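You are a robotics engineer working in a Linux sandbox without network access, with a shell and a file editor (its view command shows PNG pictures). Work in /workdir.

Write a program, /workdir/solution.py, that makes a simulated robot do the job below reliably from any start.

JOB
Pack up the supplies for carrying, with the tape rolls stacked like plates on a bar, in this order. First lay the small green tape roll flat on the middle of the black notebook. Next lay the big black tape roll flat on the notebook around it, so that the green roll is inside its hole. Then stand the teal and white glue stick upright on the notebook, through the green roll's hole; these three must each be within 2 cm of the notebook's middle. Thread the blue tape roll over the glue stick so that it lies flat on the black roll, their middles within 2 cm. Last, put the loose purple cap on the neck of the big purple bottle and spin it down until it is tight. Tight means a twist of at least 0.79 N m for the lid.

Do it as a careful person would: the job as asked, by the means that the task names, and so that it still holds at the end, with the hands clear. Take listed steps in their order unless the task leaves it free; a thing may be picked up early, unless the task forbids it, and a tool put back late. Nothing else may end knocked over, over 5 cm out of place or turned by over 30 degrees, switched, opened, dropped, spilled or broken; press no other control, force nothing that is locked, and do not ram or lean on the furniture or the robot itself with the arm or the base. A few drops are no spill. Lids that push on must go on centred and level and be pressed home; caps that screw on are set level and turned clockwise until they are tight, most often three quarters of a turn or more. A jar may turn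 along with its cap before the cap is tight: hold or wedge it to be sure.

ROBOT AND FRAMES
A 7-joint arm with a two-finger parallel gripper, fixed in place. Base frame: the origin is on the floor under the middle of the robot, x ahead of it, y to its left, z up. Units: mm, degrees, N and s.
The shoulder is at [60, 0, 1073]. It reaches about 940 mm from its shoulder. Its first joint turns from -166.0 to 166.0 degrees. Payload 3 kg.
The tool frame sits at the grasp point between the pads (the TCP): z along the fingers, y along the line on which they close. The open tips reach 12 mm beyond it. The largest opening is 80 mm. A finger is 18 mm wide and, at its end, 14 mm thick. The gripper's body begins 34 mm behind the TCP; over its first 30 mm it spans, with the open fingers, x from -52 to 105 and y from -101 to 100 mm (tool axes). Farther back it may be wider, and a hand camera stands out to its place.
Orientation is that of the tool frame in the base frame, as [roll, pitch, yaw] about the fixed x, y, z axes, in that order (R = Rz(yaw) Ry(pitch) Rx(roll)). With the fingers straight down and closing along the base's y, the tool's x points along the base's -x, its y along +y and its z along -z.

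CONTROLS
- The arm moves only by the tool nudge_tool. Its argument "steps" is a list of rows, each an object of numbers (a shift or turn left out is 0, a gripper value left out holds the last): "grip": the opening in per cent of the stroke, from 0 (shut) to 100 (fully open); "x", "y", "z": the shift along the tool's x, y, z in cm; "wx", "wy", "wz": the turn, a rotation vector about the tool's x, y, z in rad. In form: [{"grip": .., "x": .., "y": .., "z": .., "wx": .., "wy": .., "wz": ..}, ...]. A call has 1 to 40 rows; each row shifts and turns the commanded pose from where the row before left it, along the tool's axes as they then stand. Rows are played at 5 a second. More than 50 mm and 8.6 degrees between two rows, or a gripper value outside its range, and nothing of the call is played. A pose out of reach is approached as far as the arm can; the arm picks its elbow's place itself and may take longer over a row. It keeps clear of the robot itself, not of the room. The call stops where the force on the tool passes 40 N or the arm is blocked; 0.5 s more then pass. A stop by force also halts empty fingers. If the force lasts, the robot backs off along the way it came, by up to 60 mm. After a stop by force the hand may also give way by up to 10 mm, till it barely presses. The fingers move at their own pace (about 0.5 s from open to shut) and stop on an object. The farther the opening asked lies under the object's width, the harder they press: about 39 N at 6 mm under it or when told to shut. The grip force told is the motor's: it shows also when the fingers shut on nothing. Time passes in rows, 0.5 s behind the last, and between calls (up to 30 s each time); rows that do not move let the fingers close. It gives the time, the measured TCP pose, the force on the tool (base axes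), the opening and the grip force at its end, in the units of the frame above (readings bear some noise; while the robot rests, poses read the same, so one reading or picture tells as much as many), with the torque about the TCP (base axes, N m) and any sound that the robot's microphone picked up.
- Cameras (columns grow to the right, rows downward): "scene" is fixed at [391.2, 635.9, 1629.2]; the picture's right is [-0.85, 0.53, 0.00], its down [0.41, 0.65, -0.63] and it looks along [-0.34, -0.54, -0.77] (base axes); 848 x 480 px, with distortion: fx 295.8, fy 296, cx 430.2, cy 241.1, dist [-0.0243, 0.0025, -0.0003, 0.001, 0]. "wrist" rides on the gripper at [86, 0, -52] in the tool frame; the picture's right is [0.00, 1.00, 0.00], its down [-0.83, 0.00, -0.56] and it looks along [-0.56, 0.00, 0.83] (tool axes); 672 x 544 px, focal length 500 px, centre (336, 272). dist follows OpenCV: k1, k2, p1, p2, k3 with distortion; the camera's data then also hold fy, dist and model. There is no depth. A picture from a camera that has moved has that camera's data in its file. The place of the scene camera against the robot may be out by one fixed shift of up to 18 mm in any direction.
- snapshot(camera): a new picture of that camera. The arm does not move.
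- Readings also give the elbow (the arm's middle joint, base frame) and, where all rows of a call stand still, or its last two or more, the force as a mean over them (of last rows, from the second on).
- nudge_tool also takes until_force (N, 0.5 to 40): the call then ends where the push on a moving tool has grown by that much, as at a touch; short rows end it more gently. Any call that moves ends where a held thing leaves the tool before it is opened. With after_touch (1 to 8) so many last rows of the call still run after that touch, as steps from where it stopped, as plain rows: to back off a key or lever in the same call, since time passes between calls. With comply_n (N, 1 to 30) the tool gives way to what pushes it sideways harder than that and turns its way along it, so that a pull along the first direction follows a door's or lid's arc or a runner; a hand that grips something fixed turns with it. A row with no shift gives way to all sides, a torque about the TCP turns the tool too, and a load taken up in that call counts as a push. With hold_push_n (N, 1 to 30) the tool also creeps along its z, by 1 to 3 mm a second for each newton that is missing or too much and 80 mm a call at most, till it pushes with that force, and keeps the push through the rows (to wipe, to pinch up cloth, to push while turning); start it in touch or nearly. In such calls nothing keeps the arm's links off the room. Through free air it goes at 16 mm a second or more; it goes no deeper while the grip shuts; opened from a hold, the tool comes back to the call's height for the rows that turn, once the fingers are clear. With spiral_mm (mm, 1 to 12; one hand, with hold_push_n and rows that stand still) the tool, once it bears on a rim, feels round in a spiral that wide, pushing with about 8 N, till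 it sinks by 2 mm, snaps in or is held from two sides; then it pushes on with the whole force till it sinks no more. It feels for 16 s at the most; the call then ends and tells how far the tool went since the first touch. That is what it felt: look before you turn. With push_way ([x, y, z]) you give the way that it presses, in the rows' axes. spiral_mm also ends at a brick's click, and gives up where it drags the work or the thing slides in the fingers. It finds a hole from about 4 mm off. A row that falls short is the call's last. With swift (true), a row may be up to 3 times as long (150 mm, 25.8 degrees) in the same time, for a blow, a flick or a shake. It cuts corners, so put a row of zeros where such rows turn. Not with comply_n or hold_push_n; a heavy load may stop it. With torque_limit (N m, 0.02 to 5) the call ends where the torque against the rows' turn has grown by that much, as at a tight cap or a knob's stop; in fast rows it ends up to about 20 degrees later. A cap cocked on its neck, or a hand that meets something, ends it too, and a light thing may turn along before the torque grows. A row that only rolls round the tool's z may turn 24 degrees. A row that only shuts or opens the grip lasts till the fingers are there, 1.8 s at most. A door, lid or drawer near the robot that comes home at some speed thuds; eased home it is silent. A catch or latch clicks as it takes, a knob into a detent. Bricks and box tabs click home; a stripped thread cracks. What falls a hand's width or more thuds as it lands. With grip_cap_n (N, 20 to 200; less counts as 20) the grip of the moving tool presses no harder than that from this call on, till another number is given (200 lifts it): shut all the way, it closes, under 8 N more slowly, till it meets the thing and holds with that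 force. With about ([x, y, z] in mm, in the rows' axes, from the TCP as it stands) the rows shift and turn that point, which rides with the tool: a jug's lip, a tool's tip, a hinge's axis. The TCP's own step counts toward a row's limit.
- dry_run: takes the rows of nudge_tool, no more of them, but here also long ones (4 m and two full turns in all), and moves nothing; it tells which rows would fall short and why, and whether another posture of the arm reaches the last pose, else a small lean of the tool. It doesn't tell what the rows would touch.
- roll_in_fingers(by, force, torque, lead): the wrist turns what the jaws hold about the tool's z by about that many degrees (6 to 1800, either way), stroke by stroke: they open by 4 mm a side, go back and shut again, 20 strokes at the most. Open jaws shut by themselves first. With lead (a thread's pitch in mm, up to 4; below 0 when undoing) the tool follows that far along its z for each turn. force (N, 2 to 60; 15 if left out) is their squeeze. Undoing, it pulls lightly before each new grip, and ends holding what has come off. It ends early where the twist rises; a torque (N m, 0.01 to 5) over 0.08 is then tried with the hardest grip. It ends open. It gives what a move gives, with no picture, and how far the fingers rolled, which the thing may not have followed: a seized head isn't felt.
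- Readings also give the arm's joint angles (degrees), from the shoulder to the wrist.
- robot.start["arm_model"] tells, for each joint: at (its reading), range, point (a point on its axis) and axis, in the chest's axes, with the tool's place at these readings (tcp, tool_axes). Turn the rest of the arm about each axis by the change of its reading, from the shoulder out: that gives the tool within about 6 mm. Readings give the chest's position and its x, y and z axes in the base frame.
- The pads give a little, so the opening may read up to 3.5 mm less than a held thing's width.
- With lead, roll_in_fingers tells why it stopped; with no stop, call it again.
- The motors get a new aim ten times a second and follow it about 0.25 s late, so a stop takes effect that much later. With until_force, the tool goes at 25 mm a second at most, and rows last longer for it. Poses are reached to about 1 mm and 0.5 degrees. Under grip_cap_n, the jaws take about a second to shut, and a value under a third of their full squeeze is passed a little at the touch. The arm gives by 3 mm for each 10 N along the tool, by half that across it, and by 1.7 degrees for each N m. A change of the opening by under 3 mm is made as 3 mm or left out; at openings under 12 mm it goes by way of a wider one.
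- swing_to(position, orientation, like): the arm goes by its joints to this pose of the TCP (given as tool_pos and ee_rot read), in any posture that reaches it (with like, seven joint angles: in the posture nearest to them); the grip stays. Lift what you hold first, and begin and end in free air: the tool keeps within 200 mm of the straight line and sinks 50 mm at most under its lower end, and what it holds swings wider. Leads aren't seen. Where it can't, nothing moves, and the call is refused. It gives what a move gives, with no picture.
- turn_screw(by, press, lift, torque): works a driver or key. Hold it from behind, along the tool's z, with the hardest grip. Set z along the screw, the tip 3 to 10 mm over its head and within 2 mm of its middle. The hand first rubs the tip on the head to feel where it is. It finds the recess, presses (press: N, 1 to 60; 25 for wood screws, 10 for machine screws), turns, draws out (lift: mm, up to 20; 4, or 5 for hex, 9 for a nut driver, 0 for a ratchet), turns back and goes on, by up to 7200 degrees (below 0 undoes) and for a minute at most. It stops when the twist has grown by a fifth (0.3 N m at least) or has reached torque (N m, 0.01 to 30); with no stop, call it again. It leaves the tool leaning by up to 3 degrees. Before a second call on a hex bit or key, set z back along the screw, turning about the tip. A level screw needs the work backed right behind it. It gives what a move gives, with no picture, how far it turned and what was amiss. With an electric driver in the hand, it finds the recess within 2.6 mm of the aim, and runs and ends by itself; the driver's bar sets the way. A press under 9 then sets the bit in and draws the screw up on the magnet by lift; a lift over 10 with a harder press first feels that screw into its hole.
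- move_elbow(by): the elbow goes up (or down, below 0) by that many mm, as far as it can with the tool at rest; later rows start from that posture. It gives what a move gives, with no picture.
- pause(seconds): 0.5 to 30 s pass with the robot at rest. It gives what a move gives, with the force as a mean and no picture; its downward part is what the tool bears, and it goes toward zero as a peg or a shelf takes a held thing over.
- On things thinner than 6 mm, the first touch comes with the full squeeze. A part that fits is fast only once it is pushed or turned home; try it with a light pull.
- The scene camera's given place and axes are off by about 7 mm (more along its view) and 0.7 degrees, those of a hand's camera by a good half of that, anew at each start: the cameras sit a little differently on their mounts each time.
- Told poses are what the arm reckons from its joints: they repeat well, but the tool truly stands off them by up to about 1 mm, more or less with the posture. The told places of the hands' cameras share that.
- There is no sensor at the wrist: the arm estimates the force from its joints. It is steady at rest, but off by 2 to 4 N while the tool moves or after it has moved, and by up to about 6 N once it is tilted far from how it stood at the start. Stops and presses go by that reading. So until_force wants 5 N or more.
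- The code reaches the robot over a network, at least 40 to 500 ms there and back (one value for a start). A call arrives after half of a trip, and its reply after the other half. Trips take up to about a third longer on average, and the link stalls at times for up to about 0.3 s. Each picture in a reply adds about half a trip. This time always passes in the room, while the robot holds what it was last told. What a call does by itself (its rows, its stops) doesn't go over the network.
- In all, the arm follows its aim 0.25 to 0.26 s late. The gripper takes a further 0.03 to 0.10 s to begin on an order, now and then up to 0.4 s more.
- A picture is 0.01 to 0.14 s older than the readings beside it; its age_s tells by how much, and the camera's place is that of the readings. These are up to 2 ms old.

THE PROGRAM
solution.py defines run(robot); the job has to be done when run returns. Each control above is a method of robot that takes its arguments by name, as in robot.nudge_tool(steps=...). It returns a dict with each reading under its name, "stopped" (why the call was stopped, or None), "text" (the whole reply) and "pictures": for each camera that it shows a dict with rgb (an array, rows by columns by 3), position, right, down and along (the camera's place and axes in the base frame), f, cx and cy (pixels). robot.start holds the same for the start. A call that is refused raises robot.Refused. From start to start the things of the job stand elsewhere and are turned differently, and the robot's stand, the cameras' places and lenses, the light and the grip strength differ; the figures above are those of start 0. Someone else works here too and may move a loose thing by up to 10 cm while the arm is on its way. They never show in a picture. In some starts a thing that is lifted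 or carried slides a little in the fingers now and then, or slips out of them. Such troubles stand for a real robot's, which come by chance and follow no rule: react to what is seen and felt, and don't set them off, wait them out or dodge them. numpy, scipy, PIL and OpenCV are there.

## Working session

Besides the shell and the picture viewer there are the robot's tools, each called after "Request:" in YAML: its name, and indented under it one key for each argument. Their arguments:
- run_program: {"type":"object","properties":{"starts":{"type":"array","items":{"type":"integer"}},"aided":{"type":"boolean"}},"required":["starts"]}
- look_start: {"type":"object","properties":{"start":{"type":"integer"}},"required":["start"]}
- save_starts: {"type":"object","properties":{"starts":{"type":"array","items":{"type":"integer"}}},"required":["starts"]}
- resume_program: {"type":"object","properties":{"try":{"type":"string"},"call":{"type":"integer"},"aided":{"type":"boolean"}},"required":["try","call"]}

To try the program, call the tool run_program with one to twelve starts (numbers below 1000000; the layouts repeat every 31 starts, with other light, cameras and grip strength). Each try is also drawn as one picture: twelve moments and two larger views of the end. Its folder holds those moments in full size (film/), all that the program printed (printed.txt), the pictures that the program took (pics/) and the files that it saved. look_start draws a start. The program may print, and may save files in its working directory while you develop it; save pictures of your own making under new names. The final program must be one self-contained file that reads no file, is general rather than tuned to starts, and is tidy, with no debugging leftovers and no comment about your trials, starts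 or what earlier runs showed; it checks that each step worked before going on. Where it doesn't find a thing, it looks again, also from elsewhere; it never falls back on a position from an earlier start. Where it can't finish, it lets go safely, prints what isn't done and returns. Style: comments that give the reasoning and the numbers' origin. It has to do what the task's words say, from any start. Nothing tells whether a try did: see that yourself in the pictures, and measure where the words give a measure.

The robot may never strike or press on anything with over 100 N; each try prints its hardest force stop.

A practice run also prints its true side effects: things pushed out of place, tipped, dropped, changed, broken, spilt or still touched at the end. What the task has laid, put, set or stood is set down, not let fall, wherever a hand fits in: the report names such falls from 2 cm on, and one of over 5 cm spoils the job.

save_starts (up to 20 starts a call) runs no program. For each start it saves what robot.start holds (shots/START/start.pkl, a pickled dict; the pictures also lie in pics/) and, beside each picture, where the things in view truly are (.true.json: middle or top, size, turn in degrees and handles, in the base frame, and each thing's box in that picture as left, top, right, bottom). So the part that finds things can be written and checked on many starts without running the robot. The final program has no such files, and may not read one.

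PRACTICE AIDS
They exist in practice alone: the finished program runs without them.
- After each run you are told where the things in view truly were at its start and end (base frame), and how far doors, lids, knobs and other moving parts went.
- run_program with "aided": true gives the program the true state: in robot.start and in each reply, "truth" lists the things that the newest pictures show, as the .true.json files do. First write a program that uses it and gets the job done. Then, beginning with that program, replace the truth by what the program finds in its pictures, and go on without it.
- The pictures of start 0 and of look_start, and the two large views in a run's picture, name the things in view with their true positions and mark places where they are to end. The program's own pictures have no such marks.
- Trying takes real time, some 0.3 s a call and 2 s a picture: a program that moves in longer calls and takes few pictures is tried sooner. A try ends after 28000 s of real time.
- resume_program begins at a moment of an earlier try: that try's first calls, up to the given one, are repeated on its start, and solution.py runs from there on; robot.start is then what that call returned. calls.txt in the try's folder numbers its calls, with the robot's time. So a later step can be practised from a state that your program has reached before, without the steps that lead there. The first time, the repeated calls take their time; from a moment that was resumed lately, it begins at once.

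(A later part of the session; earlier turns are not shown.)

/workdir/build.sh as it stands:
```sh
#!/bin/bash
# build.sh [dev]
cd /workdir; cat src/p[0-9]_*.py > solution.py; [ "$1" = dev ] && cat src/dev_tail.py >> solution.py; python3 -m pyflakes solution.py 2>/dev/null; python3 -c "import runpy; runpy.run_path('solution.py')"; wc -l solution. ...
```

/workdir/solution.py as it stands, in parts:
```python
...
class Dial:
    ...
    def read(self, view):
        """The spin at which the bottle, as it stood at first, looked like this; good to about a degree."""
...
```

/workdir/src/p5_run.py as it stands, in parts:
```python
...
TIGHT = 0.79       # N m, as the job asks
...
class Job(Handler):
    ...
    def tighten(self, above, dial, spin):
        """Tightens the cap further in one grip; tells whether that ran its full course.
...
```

```bash
cd /workdir; cat src/p4_job.py
```

```text
# Handling

# How each thing is taken, in mm: the TCP's distance from its axis and depth under its top, the opening on the way
# down, the width to be expected, and the opening to let go. The big rolls are wider than the hand opens, so they are
# taken by the wall. Depths are as great as the counter, the green roll inside the black one, and the glue stick
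# under the palm allow.
Grip = collections.namedtuple('Grip', 'aside depth opening width release')
GRIPS = {'green': Grip(0, 4, 80, 61, 76), 'black': Grip(47.7, 12, 42, 19, 33), 'glue': Grip(0, 25, 40, 24, 40),
         'blue': Grip(47, 5, 34, 17, 24), 'cap': Grip(0, 18, 80, 57, 80)}
STACK = ('green', 'black', 'glue', 'blue')
GUIDES = {'green': 'notebook', 'black': 'green', 'glue': 'green', 'blue': 'glue', 'cap': 'mouth'}   # what each is centred on
HOVER = {'green': 45, 'black': 50, 'glue': 72, 'blue': 72, 'cap': 54}   # 20 mm or more over what it has to pass
WORDS = {'notebook': 'the notebook', 'green': 'the green tape roll', 'black': 'the black tape roll',
         'glue': 'the glue stick', 'blue': 'the blue tape roll', 'mouth': 'the bottle', 'cap': 'the cap'}
PALM = 34.0          # the gripper's body begins this far behind the TCP
TOUCH = 6.0          # N; the force estimate is off by up to 4 N on the move
STIFFNESS = 2.0      # N per mm that the commanded pose lies under the hand
TIGHTEST = -5.0      # mm of clearance that will do: the posts are that much fatter than the things that they cover
SPINS = place_of(np.zeros(3), turn(np.outer(range(0, 360, 12), UP)))   # to a round thing, all these turns are alike


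def as_pose(place):
    return pose_of(place[..., :3, 3], place[..., :3, :3])


def poses_for(places, in_hand):
    """The poses of the hand that put a thing, held as `in_hand`, at these places, as far as the wrist turns."""
    poses = as_pose(places @ np.linalg.inv(in_hand))
    return poses[(poses[:, 3] >= SPIN_RANGE[0]) & (poses[:, 3] <= SPIN_RANGE[1]) & (np.hypot(*poses[:, 4:].T) < 72)]


def holds(name, toppled):
    """The ways to hold a thing, each as its place in the tool frame."""
    grip, top = GRIPS[name], SHAPES[name].height / 2
    if not toppled:   # tilted, the tips' corners come 1 mm lower for each 8 degrees, and the hand stays that much higher
        return [np.linalg.inv(place_of([0, aside, top - grip.depth + abs(pitch) / 8], turn([0, pitch, 0]) @ DOWN))
                for pitch in range(-28, 29, 4) for aside in {grip.aside, -grip.aside}]
    # It is taken anywhere along its length and from any side, 5 mm short of its axis to spare the fingertips.
    # Being off centre leaves one finger more room.
    ways = [np.linalg.inv(place_of([0, 0, z], turn([0, pitch, 0]) @ DOWN) @ place_of([0, aside, -5]))
            for pitch in range(-180, 180, 6) for z in np.linspace(10 - top, top - 10, 5) for aside in (-4, 0, 4)]
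    return [way for way in ways if corners_of(name, way, 0)[:, 2].min() > 2 - PALM]


def loaded_balls(name, in_hand):
    """Balls over the closed hand and both rims of what it holds."""
    shape = SHAPES[name]
    rims = np.vstack([circle(12) * (shape.radius - 9) + end * (shape.height / 2 - 9) * UP for end in (-1, 1)])
    return np.vstack([hand_balls(GRIPS[name].width), np.column_stack([apply(in_hand, rims), np.full(len(rims), 10)])])


class Handler:
    """Looks for, takes, carries and sets down the things on the counter."""

    def __init__(self, robot):
        self.robot, self.arm = robot, Arm(robot)
        self.dice = np.random.default_rng(0)
        self.mount_error = np.zeros(3)
        self.bench = None
        self.view = None      # the latest picture
        self.held = None      # the name of the thing in the hand,
        self.in_hand = None   # and its place in the tool frame
        self.homes = {}       # where each thing stood on the counter: a spot known to be free and level
        self.stale = set()    # things that may no longer be where they were last seen

    # Moving

    def go(self, *corners, **options):
        if not self.arm.move(*corners, **options):
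            raise Trouble(self.arm.reading['stopped'] or 'a pose was out of reach')

    def balls(self):
        return loaded_balls(self.held, self.in_hand) if self.held else hand_balls(self.arm.width)

    def travel(self, goal):
        def toll(poses):
            """A load may slip, so it is kept low, over the counter and off other things."""
            if not self.held or not len(poses):
                return np.ones(len(poses))
            shape, load = SHAPES[self.held], (tool_place(poses) @ self.in_hand)[:, :3, 3]
            height = np.maximum(poses[:, 2] - self.bench.level - 90, 0)
            beside = self.bench.room(load, self.held) - max(shape.radius, shape.height / 2)
            return 1 + height / 200 + 5 * (self.bench.overhang(load) > -60) + 3 * ramp(beside, 50, 0)

        self.go(*plan(self.arm.aim, goal, self.balls(), self.bench.posts([self.held]), toll), step=30)
        self.arm.raise_elbow()

    def feel_down(self, pose, beyond):
        """Lowers the hand to a touch, at most `beyond` mm under the pose; gives how far above the pose that came."""
        if self.arm.move(raised(pose, -beyond), step=4, until_force=TOUCH):
            return None
        return self.arm.aim[2] - pose[2]

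    def gaps(self, poses, balls, skip, rise):
        """The clearance of poses that are entered from `rise` mm straight above.

        Only fingers and load may come down to the counter."""
        if not len(poses):
            return np.zeros(0)
        posts = self.bench.posts(skip, floor=False)
        gaps = [clearance(raised(poses, dz), balls, posts) for dz in np.linspace(0, rise, 4)]
        return np.min(gaps + [clearance(poses, hand_balls(0)[:-4], self.bench.posts(skip)[:1]) + 10], 0)

    def easiest(self, poses, gaps):
        """The index of the pose with most room, least tilt and least turning of the wrist."""
        if not np.any(gaps >= TIGHTEST):
            raise Trouble('there is no room for the hand')
        # Pointing outward is the cheapest tilt, as the hand reaches farther so.
        tilts = np.abs(poses[:, 4:]) @ [1, 0.4] + 0.2 * np.maximum(poses[:, 5], 0)
        turning = np.abs(poses[:, 3] - self.arm.aim[3]) + np.abs(poses[:, 3] - 20)
        return int(np.argmax(2 * np.minimum(gaps, 10) + np.minimum(gaps, 25) - tilts - 0.02 * turning))

    # Looking

    def picture(self):
        return self.robot.snapshot(camera='wrist')['pictures']['wrist']

    def look(self):
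        self.view = View(self.picture(), self.mount_error, finger_corners(self.arm.width))
        if self.held:
            self.check_load()
            self.view = self.view.without([corners_of(self.held, self.view.tool @ self.in_hand, 4)])
        return self.view

    def check_load(self):
        """Makes sure that the load is still there, and follows it if it has slid down in the fingers."""
        if abs(self.arm.width - GRIPS[self.held].width) > 5:
            raise Trouble(WORDS[self.held] + ' is not properly in the hand')
        shape, place = SHAPES.get('held ' + self.held, SHAPES[self.held]), self.view.tool @ self.in_hand
        slid, match = refine(self.view, shape, place, [0, 0, 9, 0, 0, 0], (7, 4, 2.5), 0.25, prior=0.01)
        # Little of the load is in sight, so only a clearly better fit counts.
        if match > outline_match(self.view, shape, place[None], 2.5, 0.25)[0][0] + 0.15:
            self.in_hand = np.linalg.inv(self.view.tool) @ slid

    def sweep(self, rings):
        """Pictures from high over the counter, along arcs (radius, bearings) round the robot."""
        pictures = []
        for radius, bearings in rings:
            for bearing in sorted(bearings, reverse=bool(azimuth(self.arm.aim) > np.mean(bearings))):
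                # Some 300 mm over the shoulder, the hand is well above the bottle and sees half a metre of counter.
                self.arm.swing(np.array([*(SHOULDER + radius * heading(bearing))[:2], 1500 - 0.31 * radius, 0, 0, 2]))
                pictures.append(self.picture())
        return pictures

    def views_of(self, pictures):
        return [View(picture, self.mount_error, finger_corners(self.arm.width)) for picture in pictures]

    def survey(self):
        self.arm.grip(STROKE)
        near = self.sweep([(390, range(-55, 96, 25))])
        far = self.sweep([(550, range(-40, 81, 30))])
        self.mount_error = calibrate(near + far, self.arm.width)[0]
        views = self.views_of(near + far)
        bench = Bench(views)
        for rings in ((), [(330, range(-92, 110, 25)), (480, range(-80, 100, 25))]):
            views += self.views_of(self.sweep(rings))
            missing = [WORDS[name] for name in WORDS if not bench.find_afar(name, views)]
            if not missing:
                bench.map_clutter(views)
                self.bench, self.homes = bench, {name: place[:2, 3] for name, place in bench.places.items()}
                return
        raise Trouble('not found: ' + ', '.join(missing))

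    def overlook(self, name, spin):
        """Looks at the surroundings of a thing from 330 mm away, with an empty hand."""
        target = self.bench.places[name][:3, 3]
        poses = np.array([[*target, spin, 0, pitch] for pitch in range(-30, 31, 10)], float)
        poses = pose_of(target - axes_of(poses) @ apply(MOUNT, np.array([[0, 0, 330.0]]))[0], axes_of(poses))
        gaps = clearance(poses, self.balls(), self.bench.posts())
        if gaps.max() < MARGIN:
            return False
        self.travel(poses[self.easiest(poses, gaps)])
        return self.bench.find_near(name, self.look()) and (name != 'cap' or self.bench.tell_ends(self.view))

    def hunt(self, name):
        """Finds a thing again: from several sides round where it was, then all over the counter."""
        self.stale.add(name)
        if not any(self.overlook(name, spin) for spin in (0, 90, 170, -80)):
            self.travel(np.array([*(SHOULDER + 390 * heading(azimuth(self.arm.aim)))[:2], 1380, 0, 0, 0]))
            views = self.views_of(self.sweep([(360, range(-67, 110, 25)), (550, range(-55, 96, 30))]))
            if not self.bench.find_afar(name, views, TILTS[name]):
                raise Trouble('not found: ' + WORDS[name])
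        self.stale.discard(name)

    def viewpoint(self, name, pose):
        """A free pose near the given one from which the named thing is in sight past the load."""
        shifts = np.array([(x, y, z) for x in (40, 0, -40, -80) for y in range(-120, 121, 30) for z in (0, 40, 80, 130)])
        points = pose[:3] + shifts @ turn((azimuth(pose) + pose[3]) * UP).T
        poses = pose_of(points, np.tile(axes_of(pose), (len(shifts), 1, 1)))
        places = self.view.tool @ np.linalg.inv(tool_place(poses)) @ self.bench.places[name]
        shares = outline_match(self.view, SHAPES[name], places, 10)[1]
        gaps = clearance(poses, self.balls(), self.bench.posts([self.held]))
        scores = (100 * np.minimum(shares, 0.6 if name == 'notebook' else 0.9) - np.abs(shifts) @ [0.08, 0.08, 0.15]
                  + 10 * np.minimum(gaps - MARGIN, 0) - np.maximum(self.bench.overhang(poses), 0))
        return poses[np.argmax(scores)]

    # Taking and setting down

    def goal(self, name):
        """Where the thing is to end. A cap's rim comes to rest 3.5 mm under the mouth."""
        guide = self.bench.places[GUIDES[name]][:3, 3]
        foot = guide[2] - 3.5 if name == 'cap' else self.bench.level + SUPPORTS[3 if name == 'blue' else 1]
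        return place_of([*guide[:2], foot + SHAPES[name].height / 2])

    def placings(self, name, in_hand, home_tilt=None):
        """The poses that put the thing at its goal, or else at its home with the given tilt, and their clearances."""
        if home_tilt is None:
            # The blue roll goes down 9 mm off centre, which leaves the finger in its hole room beside the glue stick.
            places = self.goal(name) @ SPINS @ place_of([0, 9 * np.sign(np.linalg.inv(in_hand)[1, 3]) * (name == 'blue'), 0])
            skip = (name, 'mouth') if name == 'cap' else ('notebook', *STACK[:STACK.index(name) + 1])
        else:
            home = place_of([*self.homes[name], self.bench.resting_level(name, home_tilt)]) @ SPINS
            places = np.vstack([home @ place_of(np.zeros(3), turn([0, tilt, 0])) for tilt in {home_tilt, -home_tilt}])
            skip = (name,)
        poses = poses_for(places, in_hand)
        return poses, self.gaps(poses, loaded_balls(name, in_hand), skip, HOVER[name])

    def placing(self):
        poses, gaps = self.placings(self.held, self.in_hand)
        return poses[self.easiest(poses, gaps)]

    def choose_grasp(self, name, rise):
        """The pose from which to take a thing. The hold must suit the place that it goes to as well.

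        A toppled thing is to be stood on its home; where no hold allows that, it is first laid there on its side."""
        place, toppled = self.bench.places[name], self.bench.toppled(name)
        places, options = squared(place, heading(azimuth(SHOULDER + place[:3, 2]) + 90)) @ SPINS, []
        for in_hand in holds(name, toppled):
            poses = poses_for(places, in_hand)
            poses = poses[np.abs(poses[:, 4]) < 3] if toppled else poses   # both fingertips equally low
            gaps = self.gaps(poses, hand_balls(GRIPS[name].opening), (name,), rise)
            options += [(in_hand, poses, gaps)] * bool(np.any(gaps >= TIGHTEST))
        for home_tilt in (0, 90) if toppled else (None, 0):
            gaps = [np.minimum(gaps, self.placings(name, in_hand, home_tilt)[1].max(initial=-np.inf))
                    for in_hand, _, gaps in options]
            if any(some.max() >= TIGHTEST for some in gaps):
                poses = np.vstack([poses for _, poses, _ in options])
                return poses[self.easiest(poses, np.concatenate(gaps))]
        raise Trouble('there is no room to take ' + WORDS[name])

    def approach(self, name):
        """Brings the open fingers just over a thing; gives the grasp, or None if the thing is not where it was."""
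        grip, place = GRIPS[name], self.bench.places[name]
        low = grip.depth + TIP + 15
        # The way there ends with the tips above the small things, wherever those may stand by now.
        high = max(low + 30, self.bench.level + 125 - (place[2, 3] + SHAPES[name].half_height(tilt_of(place)) - grip.depth))
        grasp = self.choose_grasp(name, high)
        relative = np.linalg.inv(place) @ tool_place(grasp)
        self.arm.grip(grip.opening)
        self.travel(raised(grasp, high))
        for height in (high, low):
            self.go(raised(grasp, height), step=25)
            seen = self.bench.find_near(name, self.look())
            now = squared(self.bench.places[name], place[:3, 1])
            change = np.linalg.inv(place) @ now
            if not seen or np.linalg.norm(change[:3, 3]) > 20 or tilt_of(change) > 10:
                self.go(raised(grasp, high))
                if not seen:
                    self.hunt(name)
                return None
            grasp = as_pose(now @ relative)
        self.go(raised(grasp, low))
        return grasp

    def take(self, name):
        """Grips a thing and lifts it clear of where it stood."""
        for _ in range(4):
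            grasp = self.approach(name)
            if grasp is not None:
                break
        else:
            raise Trouble(WORDS[name] + ' is never where it was just seen')
        self.stale.add(name)
        if not self.arm.move(grasp, step=5, until_force=8) and self.arm.aim[2] > grasp[2] + 4:
            raise Trouble('the fingers met something on the way to ' + WORDS[name])
        self.arm.grip(0)
        if abs(self.arm.width - GRIPS[name].width) > 5:
            raise Trouble('the fingers missed ' + WORDS[name])
        place = self.bench.places[name]
        if self.bench.on_counter(name):
            self.homes[name] = place[:2, 3]
        gripped = squared(np.linalg.inv(tool_place(self.arm.measured())) @ place, [0, 1, 0])
        if not GRIPS[name].aside:   # the closing fingers have centred it
            gripped[1, 3] = 0
        self.held, self.in_hand = name, gripped
        self.go(raised(grasp, 30), step=10)
        self.look()
        if np.linalg.norm((self.in_hand - gripped)[:3, 3]) > 0.4 * (GRIPS[name].depth + TIP):
            raise Trouble(WORDS[name] + ' slid in the fingers')
        if not self.bench.on_counter(name):   # it must first clear whatever it lay in
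            self.go(raised(grasp, HOVER[name]), step=10)

    def let_go(self):
        """Opens the fingers round the thing just set down and draws them out upward."""
        name, self.held = self.held, None
        self.bench.places[name] = tool_place(self.arm.aim) @ self.in_hand
        self.arm.grip(GRIPS[name].release)
        self.go(raised(self.arm.aim, GRIPS[name].depth + TIP + 15), step=10)

    def bring(self):
        """Carries the load until it hovers over its goal, seen afresh; gives the pose that sets it down."""
        name, guide = self.held, GUIDES[self.held]

        def has_stayed(view):
            before = self.bench.places[guide][:3, 3]
            return self.bench.find_near(guide, view) and flat_distance(before, self.bench.places[guide][:3, 3]) < 20

        for extra in (0, 60, 120):
            self.travel(self.viewpoint(guide, raised(self.placing(), HOVER[name] + extra)))
            if seen := has_stayed(self.look()):
                self.travel(raised(self.placing(), HOVER[name]))
                # Where the load does not hide it, the guide is measured once more from here.
                seen = self.bench.share_in_sight(guide, self.look()) < 0.5 or has_stayed(self.view)
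                break
        if not seen:
            self.stale.add(guide)
            raise Trouble(WORDS[guide] + ' is not where it was')
        pose = self.placing()
        self.go(raised(pose, HOVER[name]))
        return pose

    def put_back(self):
        """Sets the load down on its home: upright if the hold allows, else on its side."""
        poses, gaps = self.placings(self.held, self.in_hand, 0)
        if not np.any(gaps >= TIGHTEST):
            poses, gaps = self.placings(self.held, self.in_hand, 90)
            gaps = np.minimum(gaps, self.dice.uniform(0, 25, len(gaps)))   # turned anew, it offers other holds
        pose = poses[self.easiest(poses, gaps)]
        if np.abs(pose - self.arm.aim)[[0, 1, 4, 5]].max() > 10:
            self.travel(raised(pose, HOVER[self.held]))
        self.go(np.array([*pose[:2], self.arm.aim[2], *pose[3:]]))
        self.feel_down(pose, 15)
        self.let_go()
```

```bash
cd /workdir; cat src/p5_run.py; cat src/dev_tail.py; cat score.py
```

```text
# The job

TIGHT = 0.79       # N m, as the job asks
SEAL = 0.046       # N m that the twist grows for each degree past the cap's seat: the measured stiffness of its seal
FOOTING = 0.0133   # N m of twist at which the bottle slides on the counter, for each newton with which it bears on it
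WEIGHT = 17.0      # N, of the full bottle, as weighed by the arm
PUSH = 32.0        # N on the cap at most; calls stop at 40 N, and the force read swings by 7 N or so in a turn
SPAN = 14.0        # degrees each way in a stroke, so that a bottle that turns along stays within the 30 allowed


class Job(Handler):
    """The steps of the job, each checked before the next."""

    def __init__(self, robot):
        super().__init__(robot)
        self.placed = []   # the things that the hand has set down in the stack
        self.capped = self.tight = self.reviewed = False
        self.twist = 0.0   # N m that the cap is reckoned to hold
        self.push = PUSH

    def in_place(self, name):
        """Flat, at its height and near the middle, a thing can only be round or inside the others as it should.

        The job allows 20 mm; the green roll gets less, since the others are centred on it."""
        place, middle = self.bench.places[name], self.bench.places['black' if name == 'blue' else 'notebook']
        return (tilt_of(place) < 6 and abs(place[2, 3] - self.goal(name)[2, 3]) < 7
                and flat_distance(place[:3, 3], middle[:3, 3]) < (18 if 'black' in self.placed + [name] else 12))

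    def astray(self, name):
        """Tells whether a thing has toppled, or lies on the notebook or the stack without having been set down there."""
        near = flat_distance(self.bench.places[name][:3, 3], self.bench.places['notebook'][:3, 3]) < 150
        return (name not in self.placed + ['cap'] * self.capped
                and (self.bench.toppled(name) or (near and not self.bench.on_counter(name))))

    def set_down(self, name):
        """Takes a thing to its goal, and lets go only once it is felt to stand at the right height."""
        self.take(name)
        for _ in range(2):
            pose = self.bring()
            if name in STACK and not all(map(self.in_place, self.placed)):
                raise Trouble('the stack has been disturbed')
            height = self.feel_down(pose, 15)
            if name == 'cap' and height is not None and height > 20:
                height = self.feel_round(pose)
            if self.arm.width < 5:
                break
            if height is not None and height < 8:
                return self.let_go()
            self.go(raised(pose, HOVER[name]), step=10)
        raise Trouble(WORDS[name] + ' does not go down to its place')

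    def stack(self, name):
        self.set_down(name)
        self.go(raised(self.arm.aim, 45))
        if not (self.bench.find_near(name, self.look()) and self.in_place(name)):
            self.hunt(name)
        self.stale.discard(name)
        if not self.in_place(name):
            raise Trouble(WORDS[name] + ' did not come to lie in its place')
        self.placed.append(name)
        if name == 'blue':   # it may have brushed the glue stick
            self.stale.add('glue')

    def review(self, name):
        """Finds a thing again. The stack is not taken apart for it before a look from another side agrees."""
        before = self.bench.places[name]
        self.hunt(name)
        if name in self.placed and not self.in_place(name):
            seen, self.bench.places[name] = self.bench.places[name], before
            if not self.overlook(name, 60):
                self.bench.places[name] = seen

    # The cap

    def feel_round(self, pose):
        """The cap has just 1 mm of play on the neck, so from the rim it is felt home; gives its height over the pose."""
        self.arm.play([{}] * 3, hold_push_n=8, spiral_mm=6, push_way=(axes_of(pose).T @ -UP).tolist())
        self.arm.aim = self.arm.measured()
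        return self.arm.aim[2] - pose[2]

    def cap_pose(self, height):
        """The least leaning pose on the bottle's axis, `height` mm over the mouth, with room for a stroke each way."""
        mouth = self.bench.places['mouth']
        point = mouth[:3, 3] + height * UP
        # An upright hand's tips reach well under the cap; on the bottle's broad sides they have most room there.
        broadside = wrap(azimuth(mouth[:3, 0] + SHOULDER) - azimuth(point), 20, 180)
        for spin, lean in [(broadside, 0)] + [(0, lean) for lean in range(4, 33, 2)]:
            poses = np.array([[*point, spin + side * (SPAN + 4), 0, -lean] for side in (-1, 1)])
            if clearance(poses, hand_balls(STROKE)[:-4], self.bench.posts(('cap', 'mouth'))).min() >= MARGIN:
                return poses.mean(0)
        raise Trouble('the bottle is out of reach')

    def press(self, force):
        """Moves the commanded pose up or down until the hand bears on the cap with this force."""
        for _ in range(5):
            missing = force - self.arm.reading['ft_force'][2]
            if abs(missing) < 1.5:
                break
            self.arm.move(raised(self.arm.aim, -np.clip(missing / STIFFNESS, -15, 7)), step=2)

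    def spin_to(self, above, spin):
        self.arm.move(np.array([*above[:2], self.arm.aim[2], above[3] + spin, *above[4:]]))

    def grip_cap(self, above, spin):
        """Takes the cap with the palm on its top: the palm carries the push and leaves the pads' friction for the twist."""
        self.spin_to(above, spin)
        self.press(12)
        self.arm.grip(0)
        if abs(self.arm.width - GRIPS['cap'].width) > 3:
            self.capped = False
            self.stale |= {'cap', 'mouth'}
            raise Trouble('the cap is not on the bottle')

    def release_cap(self, above, stood=None):
        """Lets go of the cap. Before that, a bottle that has turned along is turned back; unpressed, it follows."""
        if stood is not None:
            self.press(0)
            self.spin_to(above, stood)
        self.arm.grip(STROKE)
        self.go(np.array([*above[:3], self.arm.aim[3], *above[4:]]))

    def screw_down(self):
        """Turns the cap clockwise, stroke by stroke, till the bottle turns along; then tightens it.

        The arm's own estimate of the torque is too coarse for this, so the camera watches the bottle."""
        top = SHAPES['cap'].height - 3.5
        clear = self.cap_pose(top + TIP + 20)
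        self.travel(clear)
        self.go(self.cap_pose(top - PALM + 16), step=10)
        self.feel_down(self.arm.aim, 30)
        above = raised(self.arm.aim, 3)
        self.go(above)
        views = {}
        for spin in np.linspace(-SPAN, SPAN, 5):
            self.spin_to(above, spin)
            views[spin] = self.look()
        dial = Dial(views)
        for _ in range(int(400 / SPAN)):   # two full turns and more
            self.grip_cap(above, SPAN)
            self.spin_to(above, -SPAN)
            stood = dial.read(self.look())
            if stood > 3 - SPAN:
                self.release_cap(above, stood)
                break
            self.release_cap(above)
        # The reckoned twist runs high if the cap creeps in the fingers, so there is a fifth to spare, and there are
        # at least four full grips. They lie at different angles, so that one that sits badly is not repeated.
        full = 0
        for spin in (14, 4, 10, 0) * 2:
            full += self.tighten(above, dial, spin)
            if full >= 4 and self.twist > 1.2 * TIGHT:
                break
        self.go(clear, step=10)
        if full < 4 or self.twist < TIGHT:
            raise Trouble('the cap is not tight yet')
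        self.tight = True

    def tighten(self, above, dial, spin):
        """Tightens the cap further in one grip; tells whether that ran its full course.

        The one hand cannot hold the bottle too, so it presses the bottle onto the counter."""
        def drag(to):
            self.press(self.push)
            self.spin_to(above, to)
            return dial.read(self.look())

        self.grip_cap(above, spin)
        first = drag(spin - SPAN)
        if first < spin - SPAN + 4:   # the bottle has not slid, so the cap still turns easily
            self.twist = 0.0
            self.release_cap(above, first)
            return False
        # The bottle has slid, which tells the twist so far. For the rest it is rocked: back from rest, and at once
        # sharply clockwise. Its inertia adds to the twist at each sharp turn, and the cap keeps what it gains.
        axis = np.radians(axes_of(self.arm.aim).T @ UP)
        rows = [dict(zip(('wx', 'wy', 'wz'), map(float, angle * axis))) for angle in (25.5, -25.5, 0)]
        for _ in range(3):
            self.press(self.push - 3)   # the force swings more in swift rows
            smooth = self.arm.play(rows * 13, swift=True)
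            if not smooth:
                break
        last = drag(spin - SPAN - 5)   # under the same strain as at first, so that the give of arm and pads cancels
        self.twist = max(self.twist, FOOTING * (WEIGHT + self.push)) + SEAL * (first - last)
        self.release_cap(above, last)
        self.push = np.clip(self.push + (1 if smooth else -2), PUSH - 6, PUSH)   # as hard as stays under the stop
        return smooth

    # The whole

    def step(self):
        """Does what is due next; tells whether anything was."""
        if self.bench is None:
            self.survey()
        for name in sorted(self.stale):
            self.review(name)
        while not all(map(self.in_place, self.placed)):
            self.placed.pop()
        astray = [name for name in (*STACK, 'cap') if self.astray(name)]
        if astray:
            self.take(astray[-1])
            self.put_back()
            self.stale |= {'black'} & set(self.placed[-2:])   # the rest is measured as it is built on, or at the end
        elif len(self.placed) < len(STACK):
            self.stack(STACK[len(self.placed)])
        elif not self.capped:
            self.set_down('cap')
            self.stale.discard('cap')
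            self.capped = True
        elif not self.tight:
            self.screw_down()
        elif not self.reviewed:   # a last look at what shows of the stack, which also takes the hand clear of everything
            self.stale |= {'glue', 'blue'}
            self.reviewed = True
        else:
            return False
        return True

    def recover(self):
        """Frees the hand after a trouble: a load is put back, and the fingers leave upward."""
        if self.held and self.arm.width > 5:
            try:
                return self.put_back()
            except Trouble:
                if self.held and self.arm.width > 5:
                    self.feel_down(self.arm.aim, 300)
                    return self.let_go()
        if self.held:   # it has dropped, so the search begins under the hand
            below = (tool_place(self.arm.aim) @ self.in_hand)[:2, 3]
            self.bench.places[self.held], self.held = place_of([*below, self.bench.resting_level(self.held)]), None
        else:
            self.arm.grip(self.arm.width + 10)
        self.arm.move(raised(self.arm.aim, 70), step=15)

    def undone(self):
        steps = [f'{WORDS[name]} is not in its place' for name in STACK if name in self.stale or name not in self.placed]
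        return steps + ['the cap is not screwed on tight'] * (not self.tight)


def run(robot):
    job, troubles = Job(robot), collections.Counter()
    for _ in range(40):   # the job has eight steps; the rest is for setting things right
        try:
            if not job.step():
                break
        except (Trouble, robot.Refused) as trouble:
            print('Trouble:', trouble)
            troubles[str(trouble)] += 1
            with contextlib.suppress(Trouble, robot.Refused):
                job.recover()
            if troubles[str(trouble)] == 5:
                break
    print('Not done: ' + '; '.join(job.undone()) if job.undone() else 'Done.')


# ---- development only: logging
import sys; sys.path.insert(0,'/workdir')
import devlog; run=devlog.instrument(globals())
"""score.py runs... : one line per run from log/trace (aided) """
import sys,pickle,glob,re,numpy as np
for d in sys.argv[1:]:
    try: t=open(d+'/trace.txt').read()
    except: print(d,'no trace'); continue
    rels=np.array([float(x) for x in re.findall(r'(?:cap grip_cap|dial) .* rel ([\d.]+)',t)])
    past=np.sum((np.diff(rels)+180)%360-180)-240 if len(rels) else None
    by=np.array([float(x) for x in re.findall(r'Byaw (\S+)',t)]); by=(by-by[0]+180)%360-180 if len(by) else np.zeros(1)
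    tr=re.findall(r'^ *(\d+) .*TROUBLE in (.*)',t,re.M)
    print(d[5:],'past',past,'bottle',by.min(),'x',t.count('TIGHTEN'),'|',open(d+'/printed.txt').read().strip().split('\n')[-1][:80],'|',[(a,b[:60]) for a,b in tr])
```

```bash
cd /workdir; cp -r src src_v4; python3 - <<'E'
p='src/p5_run.py'; s=open(p).read()
old="""        for spin in (14, 4, 10, 0) * 2:
            full += self.tighten(above, dial, spin)
            if full >= 4 and self.twist > 1.2 * TIGHT:
                break
"""
new="""        for count, spin in enumerate((14, 4, 10, 0) * 2, 1):
            full += self.tighten(above, dial, spin)
            if full >= 4 and self.twist > 1.2 * TIGHT:
                break
            if count == 3 and not full:   # the hand had better be set on the cap afresh
                break
"""
assert old in s
open(p,'w').write(s.replace(old,new))
E
./build.sh; grep -n -i -E "devlog|open\(|truth|start [0-9]|trial|layout|pickle|import os|import sys" solution.py; tail -20 solution.py; awk 'length>125' solution.py | wc -l; ls
```

```text
1381 solution.py

    def undone(self):
        steps = [f'{WORDS[name]} is not in its place' for name in STACK if name in self.stale or name not in self.placed]
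        return steps + ['the cap is not screwed on tight'] * (not self.tight)


def run(robot):
    job, troubles = Job(robot), collections.Counter()
    for _ in range(40):   # the job has eight steps; the rest is for setting things right
        try:
            if not job.step():
                break
        except (Trouble, robot.Refused) as trouble:
            print('Trouble:', trouble)
            troubles[str(trouble)] += 1
            with contextlib.suppress(Trouble, robot.Refused):
                job.recover()
            if troubles[str(trouble)] == 5:
                break
    print('Not done: ' + '; '.join(job.undone()) if job.undone() else 'Done.')
0
__pycache__
build.sh
capx.py
data.py
dev.py
devlog.py
dial2.py
dial3.py
dial4.py
dialx.py
ev.sh
fk.py
lib.py
mkstate.py
mode.txt
mont.py
pics
plan_fail.pkl
pr.sh
replay.py
runs
score.py
shots
showlog.py
solution.py
src
src_v1
src_v2
src_v3
src_v4
start0
state.pkl
stub_stack.py
summ.py
t1.py
t10.py
t11.py
t12.py
t2.py
t3.py
t4.py
t5.py
t6.py
t7.py
t8.py
t9.py
tb.py
tc.py
tg.py
tg2.py
tg3.py
tg4.py
tg5.py
th.py
tj.py
tl.py
tl2.py
tm.py
tm2.py
tmp.png
tmp_scene.png
tmp_scene10.png
tmp_scene5.png
tr.py
trv.py
trv2.py
ts.py
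tw.py
v
vis.py
```

Request:
run_program:
  starts: [310,311,312,313,314,315,316,317,318,319,320,321]

```text
start 310: the program ran to its end; ended at 745 s after 465 calls; force stops 1, the hardest at 40 N; side effects: none; picture: runs/061_start310/film.png
truly, at the start (base frame, mm): insulating tape middle [561.0, 507.0, 919.0], turned 53.0 degrees; notebook middle [494.0, 353.0, 916.0], turned 45.0 degrees; duct tape middle [720.0, 127.0, 934.0], turned -78.0 degrees; glue stick middle [837.0, 267.0, 958.0], turned 46.0 degrees; masking tape middle [889.0, 30.0, 922.0], turned -123.0 degrees; laundry detergent middle [342.0, 543.0, 1051.0], turned -14.0 degrees
truly, at the end (base frame, mm): insulating tape middle [497.0, 354.0, 932.0], turned 48.0 degrees; notebook middle [494.0, 353.0, 916.0], turned 45.0 degrees; duct tape middle [500.0, 355.0, 947.0], turned -55.0 degrees; glue stick middle [498.0, 353.0, 971.0], turned 70.0 degrees; masking tape middle [491.0, 356.0, 983.0], turned -74.0 degrees; laundry detergent middle [339.0, 543.0, 1051.0], turned -13.0 degrees
truly, parts that move: kettle switch turns from 0 (shut) to 14 (open) degrees: 0 at the start, 0 to 0 on the way, 0 at the end; kettle lid turns from 0 (shut) to 82 (open) degrees: -0 at the start, -0 to -0 on the way, -0 at the end; tool drawer slides from 0 (shut) to 420 (open) mm: 0 at the start, 0 to 0 on the way, 0 at the end; tape drawer slides from 0 (shut) to 420 (open) mm: 0 at the start, 0 to 0 on the way, 0 at the end
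Trouble: stopped in row 7: the held thing left the tool; the commanded pose is now the measured one
Done.

start 311: the program ran to its end; ended at 566 s after 353 calls; force stops 0; side effects: none; picture: runs/061_start311/film.png
truly, at the start (base frame, mm): insulating tape middle [168.0, 478.0, 919.0], turned -134.0 degrees; notebook middle [463.0, 357.0, 916.0], turned 149.0 degrees; duct tape middle [769.0, 321.0, 934.0], turned 165.0 degrees; glue stick middle [526.0, 195.0, 958.0], turned -96.0 degrees; masking tape middle [817.0, 30.0, 922.0], turned -175.0 degrees; laundry detergent middle [349.0, 572.0, 1051.0], turned -51.0 degrees
truly, at the end (base frame, mm): insulating tape middle [458.0, 357.0, 932.0], turned -158.0 degrees; notebook middle [463.0, 357.0, 916.0], turned 149.0 degrees; duct tape middle [459.0, 356.0, 947.0], turned -172.0 degrees; glue stick middle [457.0, 357.0, 971.0], turned -84.0 degrees; masking tape middle [448.0, 362.0, 983.0], turned -123.0 degrees; laundry detergent middle [351.0, 570.0, 1051.0], turned -52.0 degrees; pencil middle [622.0, 452.0, 914.0], turned 127.0 degrees; tape measure middle [481.0, 608.0, 943.0], turned 115.0 degrees
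truly, parts that move: tool drawer slides from 0 (shut) to 420 (open) mm: 0 at the start, 0 to 0 on the way, 0 at the end; tape drawer slides from 0 (shut) to 420 (open) mm: 0 at the start, 0 to 0 on the way, 0 at the end
Done.

start 312: the program ran to its end; ended at 550 s after 328 calls; force stops 0; side effects: none; picture: runs/061_start312/film.png
truly, at the start (base frame, mm): insulating tape middle [505.0, 420.0, 919.0], turned -73.0 degrees; notebook middle [652.0, 215.0, 916.0], turned 137.0 degrees; duct tape middle [824.0, 329.0, 934.0], turned -169.0 degrees; glue stick middle [438.0, 286.0, 958.0], turned -156.0 degrees; masking tape middle [782.0, 37.0, 922.0], turned -89.0 degrees; laundry detergent middle [325.0, 483.0, 1051.0], turned -110.0 degrees
truly, at the end (base frame, mm): insulating tape middle [648.0, 213.0, 932.0], turned 0.0 degrees; notebook middle [652.0, 215.0, 916.0], turned 137.0 degrees; duct tape middle [649.0, 215.0, 947.0], turned -167.0 degrees; glue stick middle [648.0, 212.0, 971.0], turned 180.0 degrees; masking tape middle [657.0, 204.0, 983.0], turned -69.0 degrees; laundry detergent middle [325.0, 482.0, 1051.0], turned -111.0 degrees; lid middle [325.0, 482.0, 1177.0], turned 167.0 degrees; pencil middle [658.0, 417.0, 914.0], turned 127.0 degrees; marker pen middle [700.0, 474.0, 919.0], turned 142.0 degrees
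truly, parts that move: spare socket switch turns from -10 (shut) to 10 (open) degrees: -10 at the start, -10 to -10 on the way, -10 at the end; kettle lid turns from 0 (shut) to 82 (open) degrees: -0 at the start, -0 to -0 on the way, -0 at the end; kettle switch turns from 0 (shut) to 14 (open) degrees: 0 at the start, 0 to 0 on the way, 0 at the end
Done.

start 313: the program ran to its end; ended at 535 s after 349 calls; force stops 1, the hardest at 40 N; side effects: none; picture: runs/061_start313/film.png
truly, at the start (base frame, mm): insulating tape middle [209.0, 462.0, 919.0], turned 56.0 degrees; notebook middle [400.0, 374.0, 916.0], turned 23.0 degrees; duct tape middle [700.0, 345.0, 934.0], turned -47.0 degrees; glue stick middle [726.0, 211.0, 958.0], turned -64.0 degrees; masking tape middle [609.0, 100.0, 922.0], turned -122.0 degrees; laundry detergent middle [294.0, 627.0, 1051.0], turned -27.0 degrees
truly, at the end (base frame, mm): insulating tape middle [399.0, 375.0, 932.0], turned 30.0 degrees; notebook middle [400.0, 374.0, 916.0], turned 23.0 degrees; duct tape middle [396.0, 375.0, 947.0], turned -25.0 degrees; glue stick middle [399.0, 375.0, 971.0], turned -28.0 degrees; masking tape middle [389.0, 377.0, 983.0], turned -89.0 degrees; laundry detergent middle [295.0, 626.0, 1051.0], turned -27.0 degrees; pencil middle [587.0, 488.0, 914.0], turned 127.0 degrees; tape measure middle [446.0, 643.0, 943.0], turned 115.0 degrees
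truly, parts that move: tool drawer slides from 0 (shut) to 420 (open) mm: 0 at the start, 0 to 0 on the way, 0 at the end; tape drawer slides from 0 (shut) to 420 (open) mm: 0 at the start, 0 to 0 on the way, 0 at the end
Done.

start 314: the program ran to its end; ended at 540 s after 353 calls; force stops 0; side effects: none; picture: runs/061_start314/film.png
truly, at the start (base frame, mm): insulating tape middle [338.0, 214.0, 919.0], turned 38.0 degrees; notebook middle [544.0, 191.0, 916.0], turned 45.0 degrees; duct tape middle [678.0, 32.0, 934.0], turned 41.0 degrees; glue stick middle [409.0, 86.0, 958.0], turned 34.0 degrees; masking tape middle [731.0, -157.0, 922.0], turned 86.0 degrees; laundry detergent middle [569.0, 527.0, 1051.0], turned 123.0 degrees
truly, at the end (base frame, mm): insulating tape middle [549.0, 190.0, 932.0], turned 24.0 degrees; notebook middle [544.0, 191.0, 916.0], turned 45.0 degrees; duct tape middle [549.0, 188.0, 947.0], turned 63.0 degrees; glue stick middle [550.0, 190.0, 971.0], turned 47.0 degrees; masking tape middle [543.0, 197.0, 983.0], turned 122.0 degrees; laundry detergent middle [569.0, 527.0, 1051.0], turned 123.0 degrees; pencil middle [658.0, 276.0, 914.0], turned 127.0 degrees; tape measure middle [516.0, 431.0, 943.0], turned 115.0 degrees; lid middle [569.0, 527.0, 1177.0], turned 132.0 degrees; marker pen middle [700.0, 332.0, 919.0], turned 142.0 degrees
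truly, parts that move: kettle switch turns from 0 (shut) to 14 (open) degrees: 0 at the start, 0 to 0 on the way, 0 at the end
Done.

start 315: the program ran to its end; ended at 630 s after 427 calls; force stops 3, the hardest at 40 N; side effects: none; picture: runs/061_start315/film.png
truly, at the start (base frame, mm): insulating tape middle [364.0, 483.0, 919.0], turned -10.0 degrees; notebook middle [544.0, 408.0, 916.0], turned 121.0 degrees; duct tape middle [774.0, 356.0, 934.0], turned 119.0 degrees; glue stick middle [577.0, 256.0, 958.0], turned -21.0 degrees; masking tape middle [793.0, 156.0, 922.0], turned 121.0 degrees; laundry detergent middle [431.0, 615.0, 1051.0], turned 45.0 degrees
truly, at the end (base frame, mm): insulating tape middle [539.0, 409.0, 932.0], turned -22.0 degrees; notebook middle [544.0, 408.0, 916.0], turned 121.0 degrees; duct tape middle [535.0, 411.0, 947.0], turned 119.0 degrees; glue stick middle [540.0, 410.0, 971.0], turned -10.0 degrees; masking tape middle [530.0, 412.0, 983.0], turned 156.0 degrees; laundry detergent middle [434.0, 619.0, 1051.0], turned 44.0 degrees; lid middle [434.0, 619.0, 1177.0], turned 130.0 degrees; pencil middle [693.0, 523.0, 914.0], turned 127.0 degrees; tape measure middle [552.0, 679.0, 943.0], turned 115.0 degrees
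truly, parts that move: tool drawer slides from 0 (shut) to 420 (open) mm: 0 at the start, 0 to 0 on the way, 0 at the end; kettle switch turns from 0 (shut) to 14 (open) degrees: 0 at the start, 0 to 0 on the way, 0 at the end; tape drawer slides from 0 (shut) to 420 (open) mm: 0 at the start, 0 to 0 on the way, 0 at the end
Done.

start 316: the program ran to its end; ended at 643 s after 396 calls; force stops 2, the hardest at 40 N; side effects: none; picture: runs/061_start316/film.png
truly, at the start (base frame, mm): insulating tape middle [260.0, 397.0, 919.0], turned -143.0 degrees; notebook middle [509.0, 368.0, 916.0], turned 45.0 degrees; duct tape middle [808.0, 97.0, 934.0], turned 58.0 degrees; glue stick middle [473.0, 184.0, 958.0], turned 127.0 degrees; masking tape middle [605.0, 133.0, 922.0], turned -135.0 degrees; laundry detergent middle [364.0, 499.0, 1051.0], turned -150.0 degrees
truly, at the end (base frame, mm): insulating tape middle [512.0, 370.0, 932.0], turned -162.0 degrees; notebook middle [509.0, 368.0, 916.0], turned 45.0 degrees; duct tape middle [514.0, 368.0, 947.0], turned 138.0 degrees; glue stick middle [513.0, 372.0, 971.0], turned 139.0 degrees; masking tape middle [505.0, 373.0, 983.0], turned -71.0 degrees; laundry detergent middle [364.0, 501.0, 1051.0], turned -152.0 degrees; lid middle [364.0, 501.0, 1177.0], turned 128.0 degrees; pencil middle [622.0, 452.0, 914.0], turned 127.0 degrees; tape measure middle [481.0, 608.0, 943.0], turned 115.0 degrees; marker pen middle [665.0, 509.0, 919.0], turned 142.0 degrees
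truly, parts that move: tool drawer slides from 0 (shut) to 420 (open) mm: 0 at the start, 0 to 0 on the way, 0 at the end; kettle switch turns from 0 (shut) to 14 (open) degrees: 0 at the start, 0 to 0 on the way, 0 at the end; kettle lid turns from 0 (shut) to 82 (open) degrees: -0 at the start, -0 to -0 on the way, -0 at the end
Trouble: the cap is not tight yet
Done.

start 317: the program ran to its end; ended at 743 s after 504 calls; force stops 3, the hardest at 40 N; side effects: none; picture: runs/061_start317/film.png
truly, at the start (base frame, mm): insulating tape middle [214.0, 470.0, 919.0], turned 92.0 degrees; notebook middle [483.0, 303.0, 916.0], turned 61.0 degrees; duct tape middle [833.0, 61.0, 934.0], turned -147.0 degrees; glue stick middle [535.0, 140.0, 958.0], turned -129.0 degrees; masking tape middle [711.0, 166.0, 922.0], turned 77.0 degrees; laundry detergent middle [361.0, 544.0, 1051.0], turned 45.0 degrees
truly, at the end (base frame, mm): insulating tape middle [484.0, 309.0, 932.0], turned 68.0 degrees; notebook middle [483.0, 303.0, 916.0], turned 61.0 degrees; duct tape middle [483.0, 308.0, 947.0], turned -108.0 degrees; glue stick middle [483.0, 309.0, 971.0], turned -105.0 degrees; masking tape middle [490.0, 303.0, 983.0], turned 90.0 degrees; laundry detergent middle [362.0, 547.0, 1051.0], turned 45.0 degrees; lid middle [362.0, 547.0, 1177.0], turned 129.0 degrees; pencil middle [622.0, 453.0, 914.0], turned 127.0 degrees; tape measure middle [481.0, 608.0, 943.0], turned 115.0 degrees
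truly, parts that move: tool drawer slides from 0 (shut) to 420 (open) mm: 0 at the start, 0 to 0 on the way, 0 at the end; kettle switch turns from 0 (shut) to 14 (open) degrees: 0 at the start, 0 to 0 on the way, 0 at the end; kettle lid turns from 0 (shut) to 82 (open) degrees: -0 at the start, -0 to -0 on the way, -0 at the end
Trouble: the cap is not tight yet
Done.

start 318: the program ran to its end; ended at 553 s after 385 calls; force stops 0; side effects: none; picture: runs/061_start318/film.png
truly, at the start (base frame, mm): insulating tape middle [218.0, 359.0, 919.0], turned 140.0 degrees; notebook middle [427.0, 294.0, 916.0], turned -31.0 degrees; duct tape middle [776.0, 321.0, 934.0], turned -102.0 degrees; glue stick middle [537.0, 118.0, 958.0], turned -64.0 degrees; masking tape middle [661.0, -29.0, 922.0], turned 136.0 degrees; laundry detergent middle [187.0, 677.0, 1051.0], turned -51.0 degrees; tape measure middle [446.0, 573.0, 943.0], turned 115.0 degrees; lid middle [141.0, 537.0, 930.0], turned 45.0 degrees
truly, at the end (base frame, mm): insulating tape middle [427.0, 292.0, 932.0], turned 145.0 degrees; notebook middle [427.0, 294.0, 916.0], turned -31.0 degrees; duct tape middle [424.0, 294.0, 947.0], turned -79.0 degrees; glue stick middle [426.0, 292.0, 971.0], turned -40.0 degrees; masking tape middle [414.0, 296.0, 983.0], turned 179.0 degrees; laundry detergent middle [188.0, 676.0, 1051.0], turned -51.0 degrees; pencil middle [587.0, 417.0, 914.0], turned 127.0 degrees; tape measure middle [446.0, 573.0, 943.0], turned 115.0 degrees
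truly, parts that move: tool drawer slides from 0 (shut) to 420 (open) mm: 0 at the start, 0 to 0 on the way, 0 at the end; spare socket switch turns from -10 (shut) to 10 (open) degrees: -10 at the start, -10 to -10 on the way, -10 at the end; kettle lid turns from 0 (shut) to 82 (open) degrees: -0 at the start, -0 to -0 on the way, -0 at the end; kettle switch turns from 0 (shut) to 14 (open) degrees: 0 at the start, 0 to 0 on the way, 0 at the end; tape drawer slides from 0 (shut) to 420 (open) mm: 0 at the start, 0 to 0 on the way, 0 at the end
Trouble: stopped in row 11: the held thing left the tool; the commanded pose is now the measured one
Trouble: stopped in row 2: the held thing left the tool; the commanded pose is now the measured one
Done.

start 319: the program ran to its end; ended at 668 s after 372 calls; force stops 0; side effects: none; picture: runs/061_start319/film.png
truly, at the start (base frame, mm): insulating tape middle [101.0, 459.0, 919.0], turned -78.0 degrees; notebook middle [313.0, 421.0, 916.0], turned -151.0 degrees; duct tape middle [684.0, 389.0, 934.0], turned 46.0 degrees; glue stick middle [213.0, 312.0, 958.0], turned 14.0 degrees; masking tape middle [549.0, 1.0, 922.0], turned -178.0 degrees; laundry detergent middle [184.0, 580.0, 1051.0], turned 45.0 degrees
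truly, at the end (base frame, mm): insulating tape middle [309.0, 420.0, 932.0], turned -65.0 degrees; notebook middle [313.0, 421.0, 916.0], turned -151.0 degrees; duct tape middle [306.0, 421.0, 947.0], turned 94.0 degrees; glue stick middle [309.0, 421.0, 971.0], turned 7.0 degrees; masking tape middle [318.0, 418.0, 983.0], turned 173.0 degrees; laundry detergent middle [183.0, 580.0, 1051.0], turned 44.0 degrees; pencil middle [445.0, 488.0, 914.0], turned 127.0 degrees; tape measure middle [304.0, 644.0, 943.0], turned 115.0 degrees; marker pen middle [488.0, 544.0, 919.0], turned 142.0 degrees
truly, parts that move: tool drawer slides from 0 (shut) to 420 (open) mm: 0 at the start, 0 to 0 on the way, 0 at the end; kettle lid turns from 0 (shut) to 82 (open) degrees: -0 at the start, -0 to -0 on the way, -0 at the end; kettle switch turns from 0 (shut) to 14 (open) degrees: 0 at the start, 0 to 0 on the way, 0 at the end; tape drawer slides from 0 (shut) to 420 (open) mm: 0 at the start, 0 to 0 on the way, 0 at the end
Trouble: the glue stick slid in the fingers
Trouble: stopped in row 6: the held thing left the tool; the commanded pose is now the measured one
Done.

start 320: the program ran to its end; ended at 640 s after 400 calls; force stops 0; side effects: none; picture: runs/061_start320/film.png
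truly, at the start (base frame, mm): insulating tape middle [352.0, 406.0, 919.0], turned 76.0 degrees; notebook middle [580.0, 368.0, 916.0], turned 45.0 degrees; duct tape middle [823.0, 295.0, 934.0], turned -84.0 degrees; glue stick middle [619.0, 104.0, 958.0], turned -31.0 degrees; masking tape middle [718.0, 47.0, 922.0], turned -59.0 degrees; laundry detergent middle [428.0, 515.0, 1051.0], turned 156.0 degrees
truly, at the end (base frame, mm): insulating tape middle [584.0, 370.0, 932.0], turned 100.0 degrees; notebook middle [580.0, 368.0, 916.0], turned 45.0 degrees; duct tape middle [583.0, 373.0, 947.0], turned -46.0 degrees; glue stick middle [584.0, 372.0, 971.0], turned 17.0 degrees; masking tape middle [590.0, 363.0, 983.0], turned -32.0 degrees; laundry detergent middle [429.0, 514.0, 1051.0], turned 156.0 degrees; lid middle [429.0, 514.0, 1177.0], turned 107.0 degrees; pencil middle [693.0, 452.0, 914.0], turned 127.0 degrees; tape measure middle [552.0, 608.0, 943.0], turned 115.0 degrees; marker pen middle [735.0, 509.0, 919.0], turned 142.0 degrees
truly, parts that move: tool drawer slides from 0 (shut) to 420 (open) mm: 0 at the start, 0 to 0 on the way, 0 at the end; tape drawer slides from 0 (shut) to 420 (open) mm: 0 at the start, 0 to 0 on the way, 0 at the end
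Done.

start 321: the program ran to its end; ended at 660 s after 439 calls; force stops 1, the hardest at 40 N; side effects: none; picture: runs/061_start321/film.png
truly, at the start (base frame, mm): insulating tape middle [379.0, 288.0, 919.0], turned -106.0 degrees; notebook middle [494.0, 391.0, 916.0], turned -140.0 degrees; duct tape middle [643.0, 201.0, 934.0], turned -141.0 degrees; glue stick middle [571.0, 87.0, 958.0], turned -117.0 degrees; masking tape middle [798.0, 5.0, 922.0], turned -32.0 degrees; laundry detergent middle [313.0, 605.0, 1051.0], turned -26.0 degrees
truly, at the end (base frame, mm): insulating tape middle [490.0, 389.0, 932.0], turned -73.0 degrees; notebook middle [494.0, 391.0, 916.0], turned -140.0 degrees; duct tape middle [490.0, 389.0, 947.0], turned -116.0 degrees; glue stick middle [490.0, 390.0, 971.0], turned -94.0 degrees; masking tape middle [481.0, 395.0, 983.0], turned 19.0 degrees; laundry detergent middle [315.0, 606.0, 1051.0], turned -26.0 degrees; lid middle [315.0, 606.0, 1177.0], turned 144.0 degrees; pencil middle [622.0, 452.0, 914.0], turned 127.0 degrees; tape measure middle [481.0, 608.0, 943.0], turned 115.0 degrees; marker pen middle [665.0, 509.0, 919.0], turned 142.0 degrees
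Trouble: the green tape roll slid in the fingers
Done.
```

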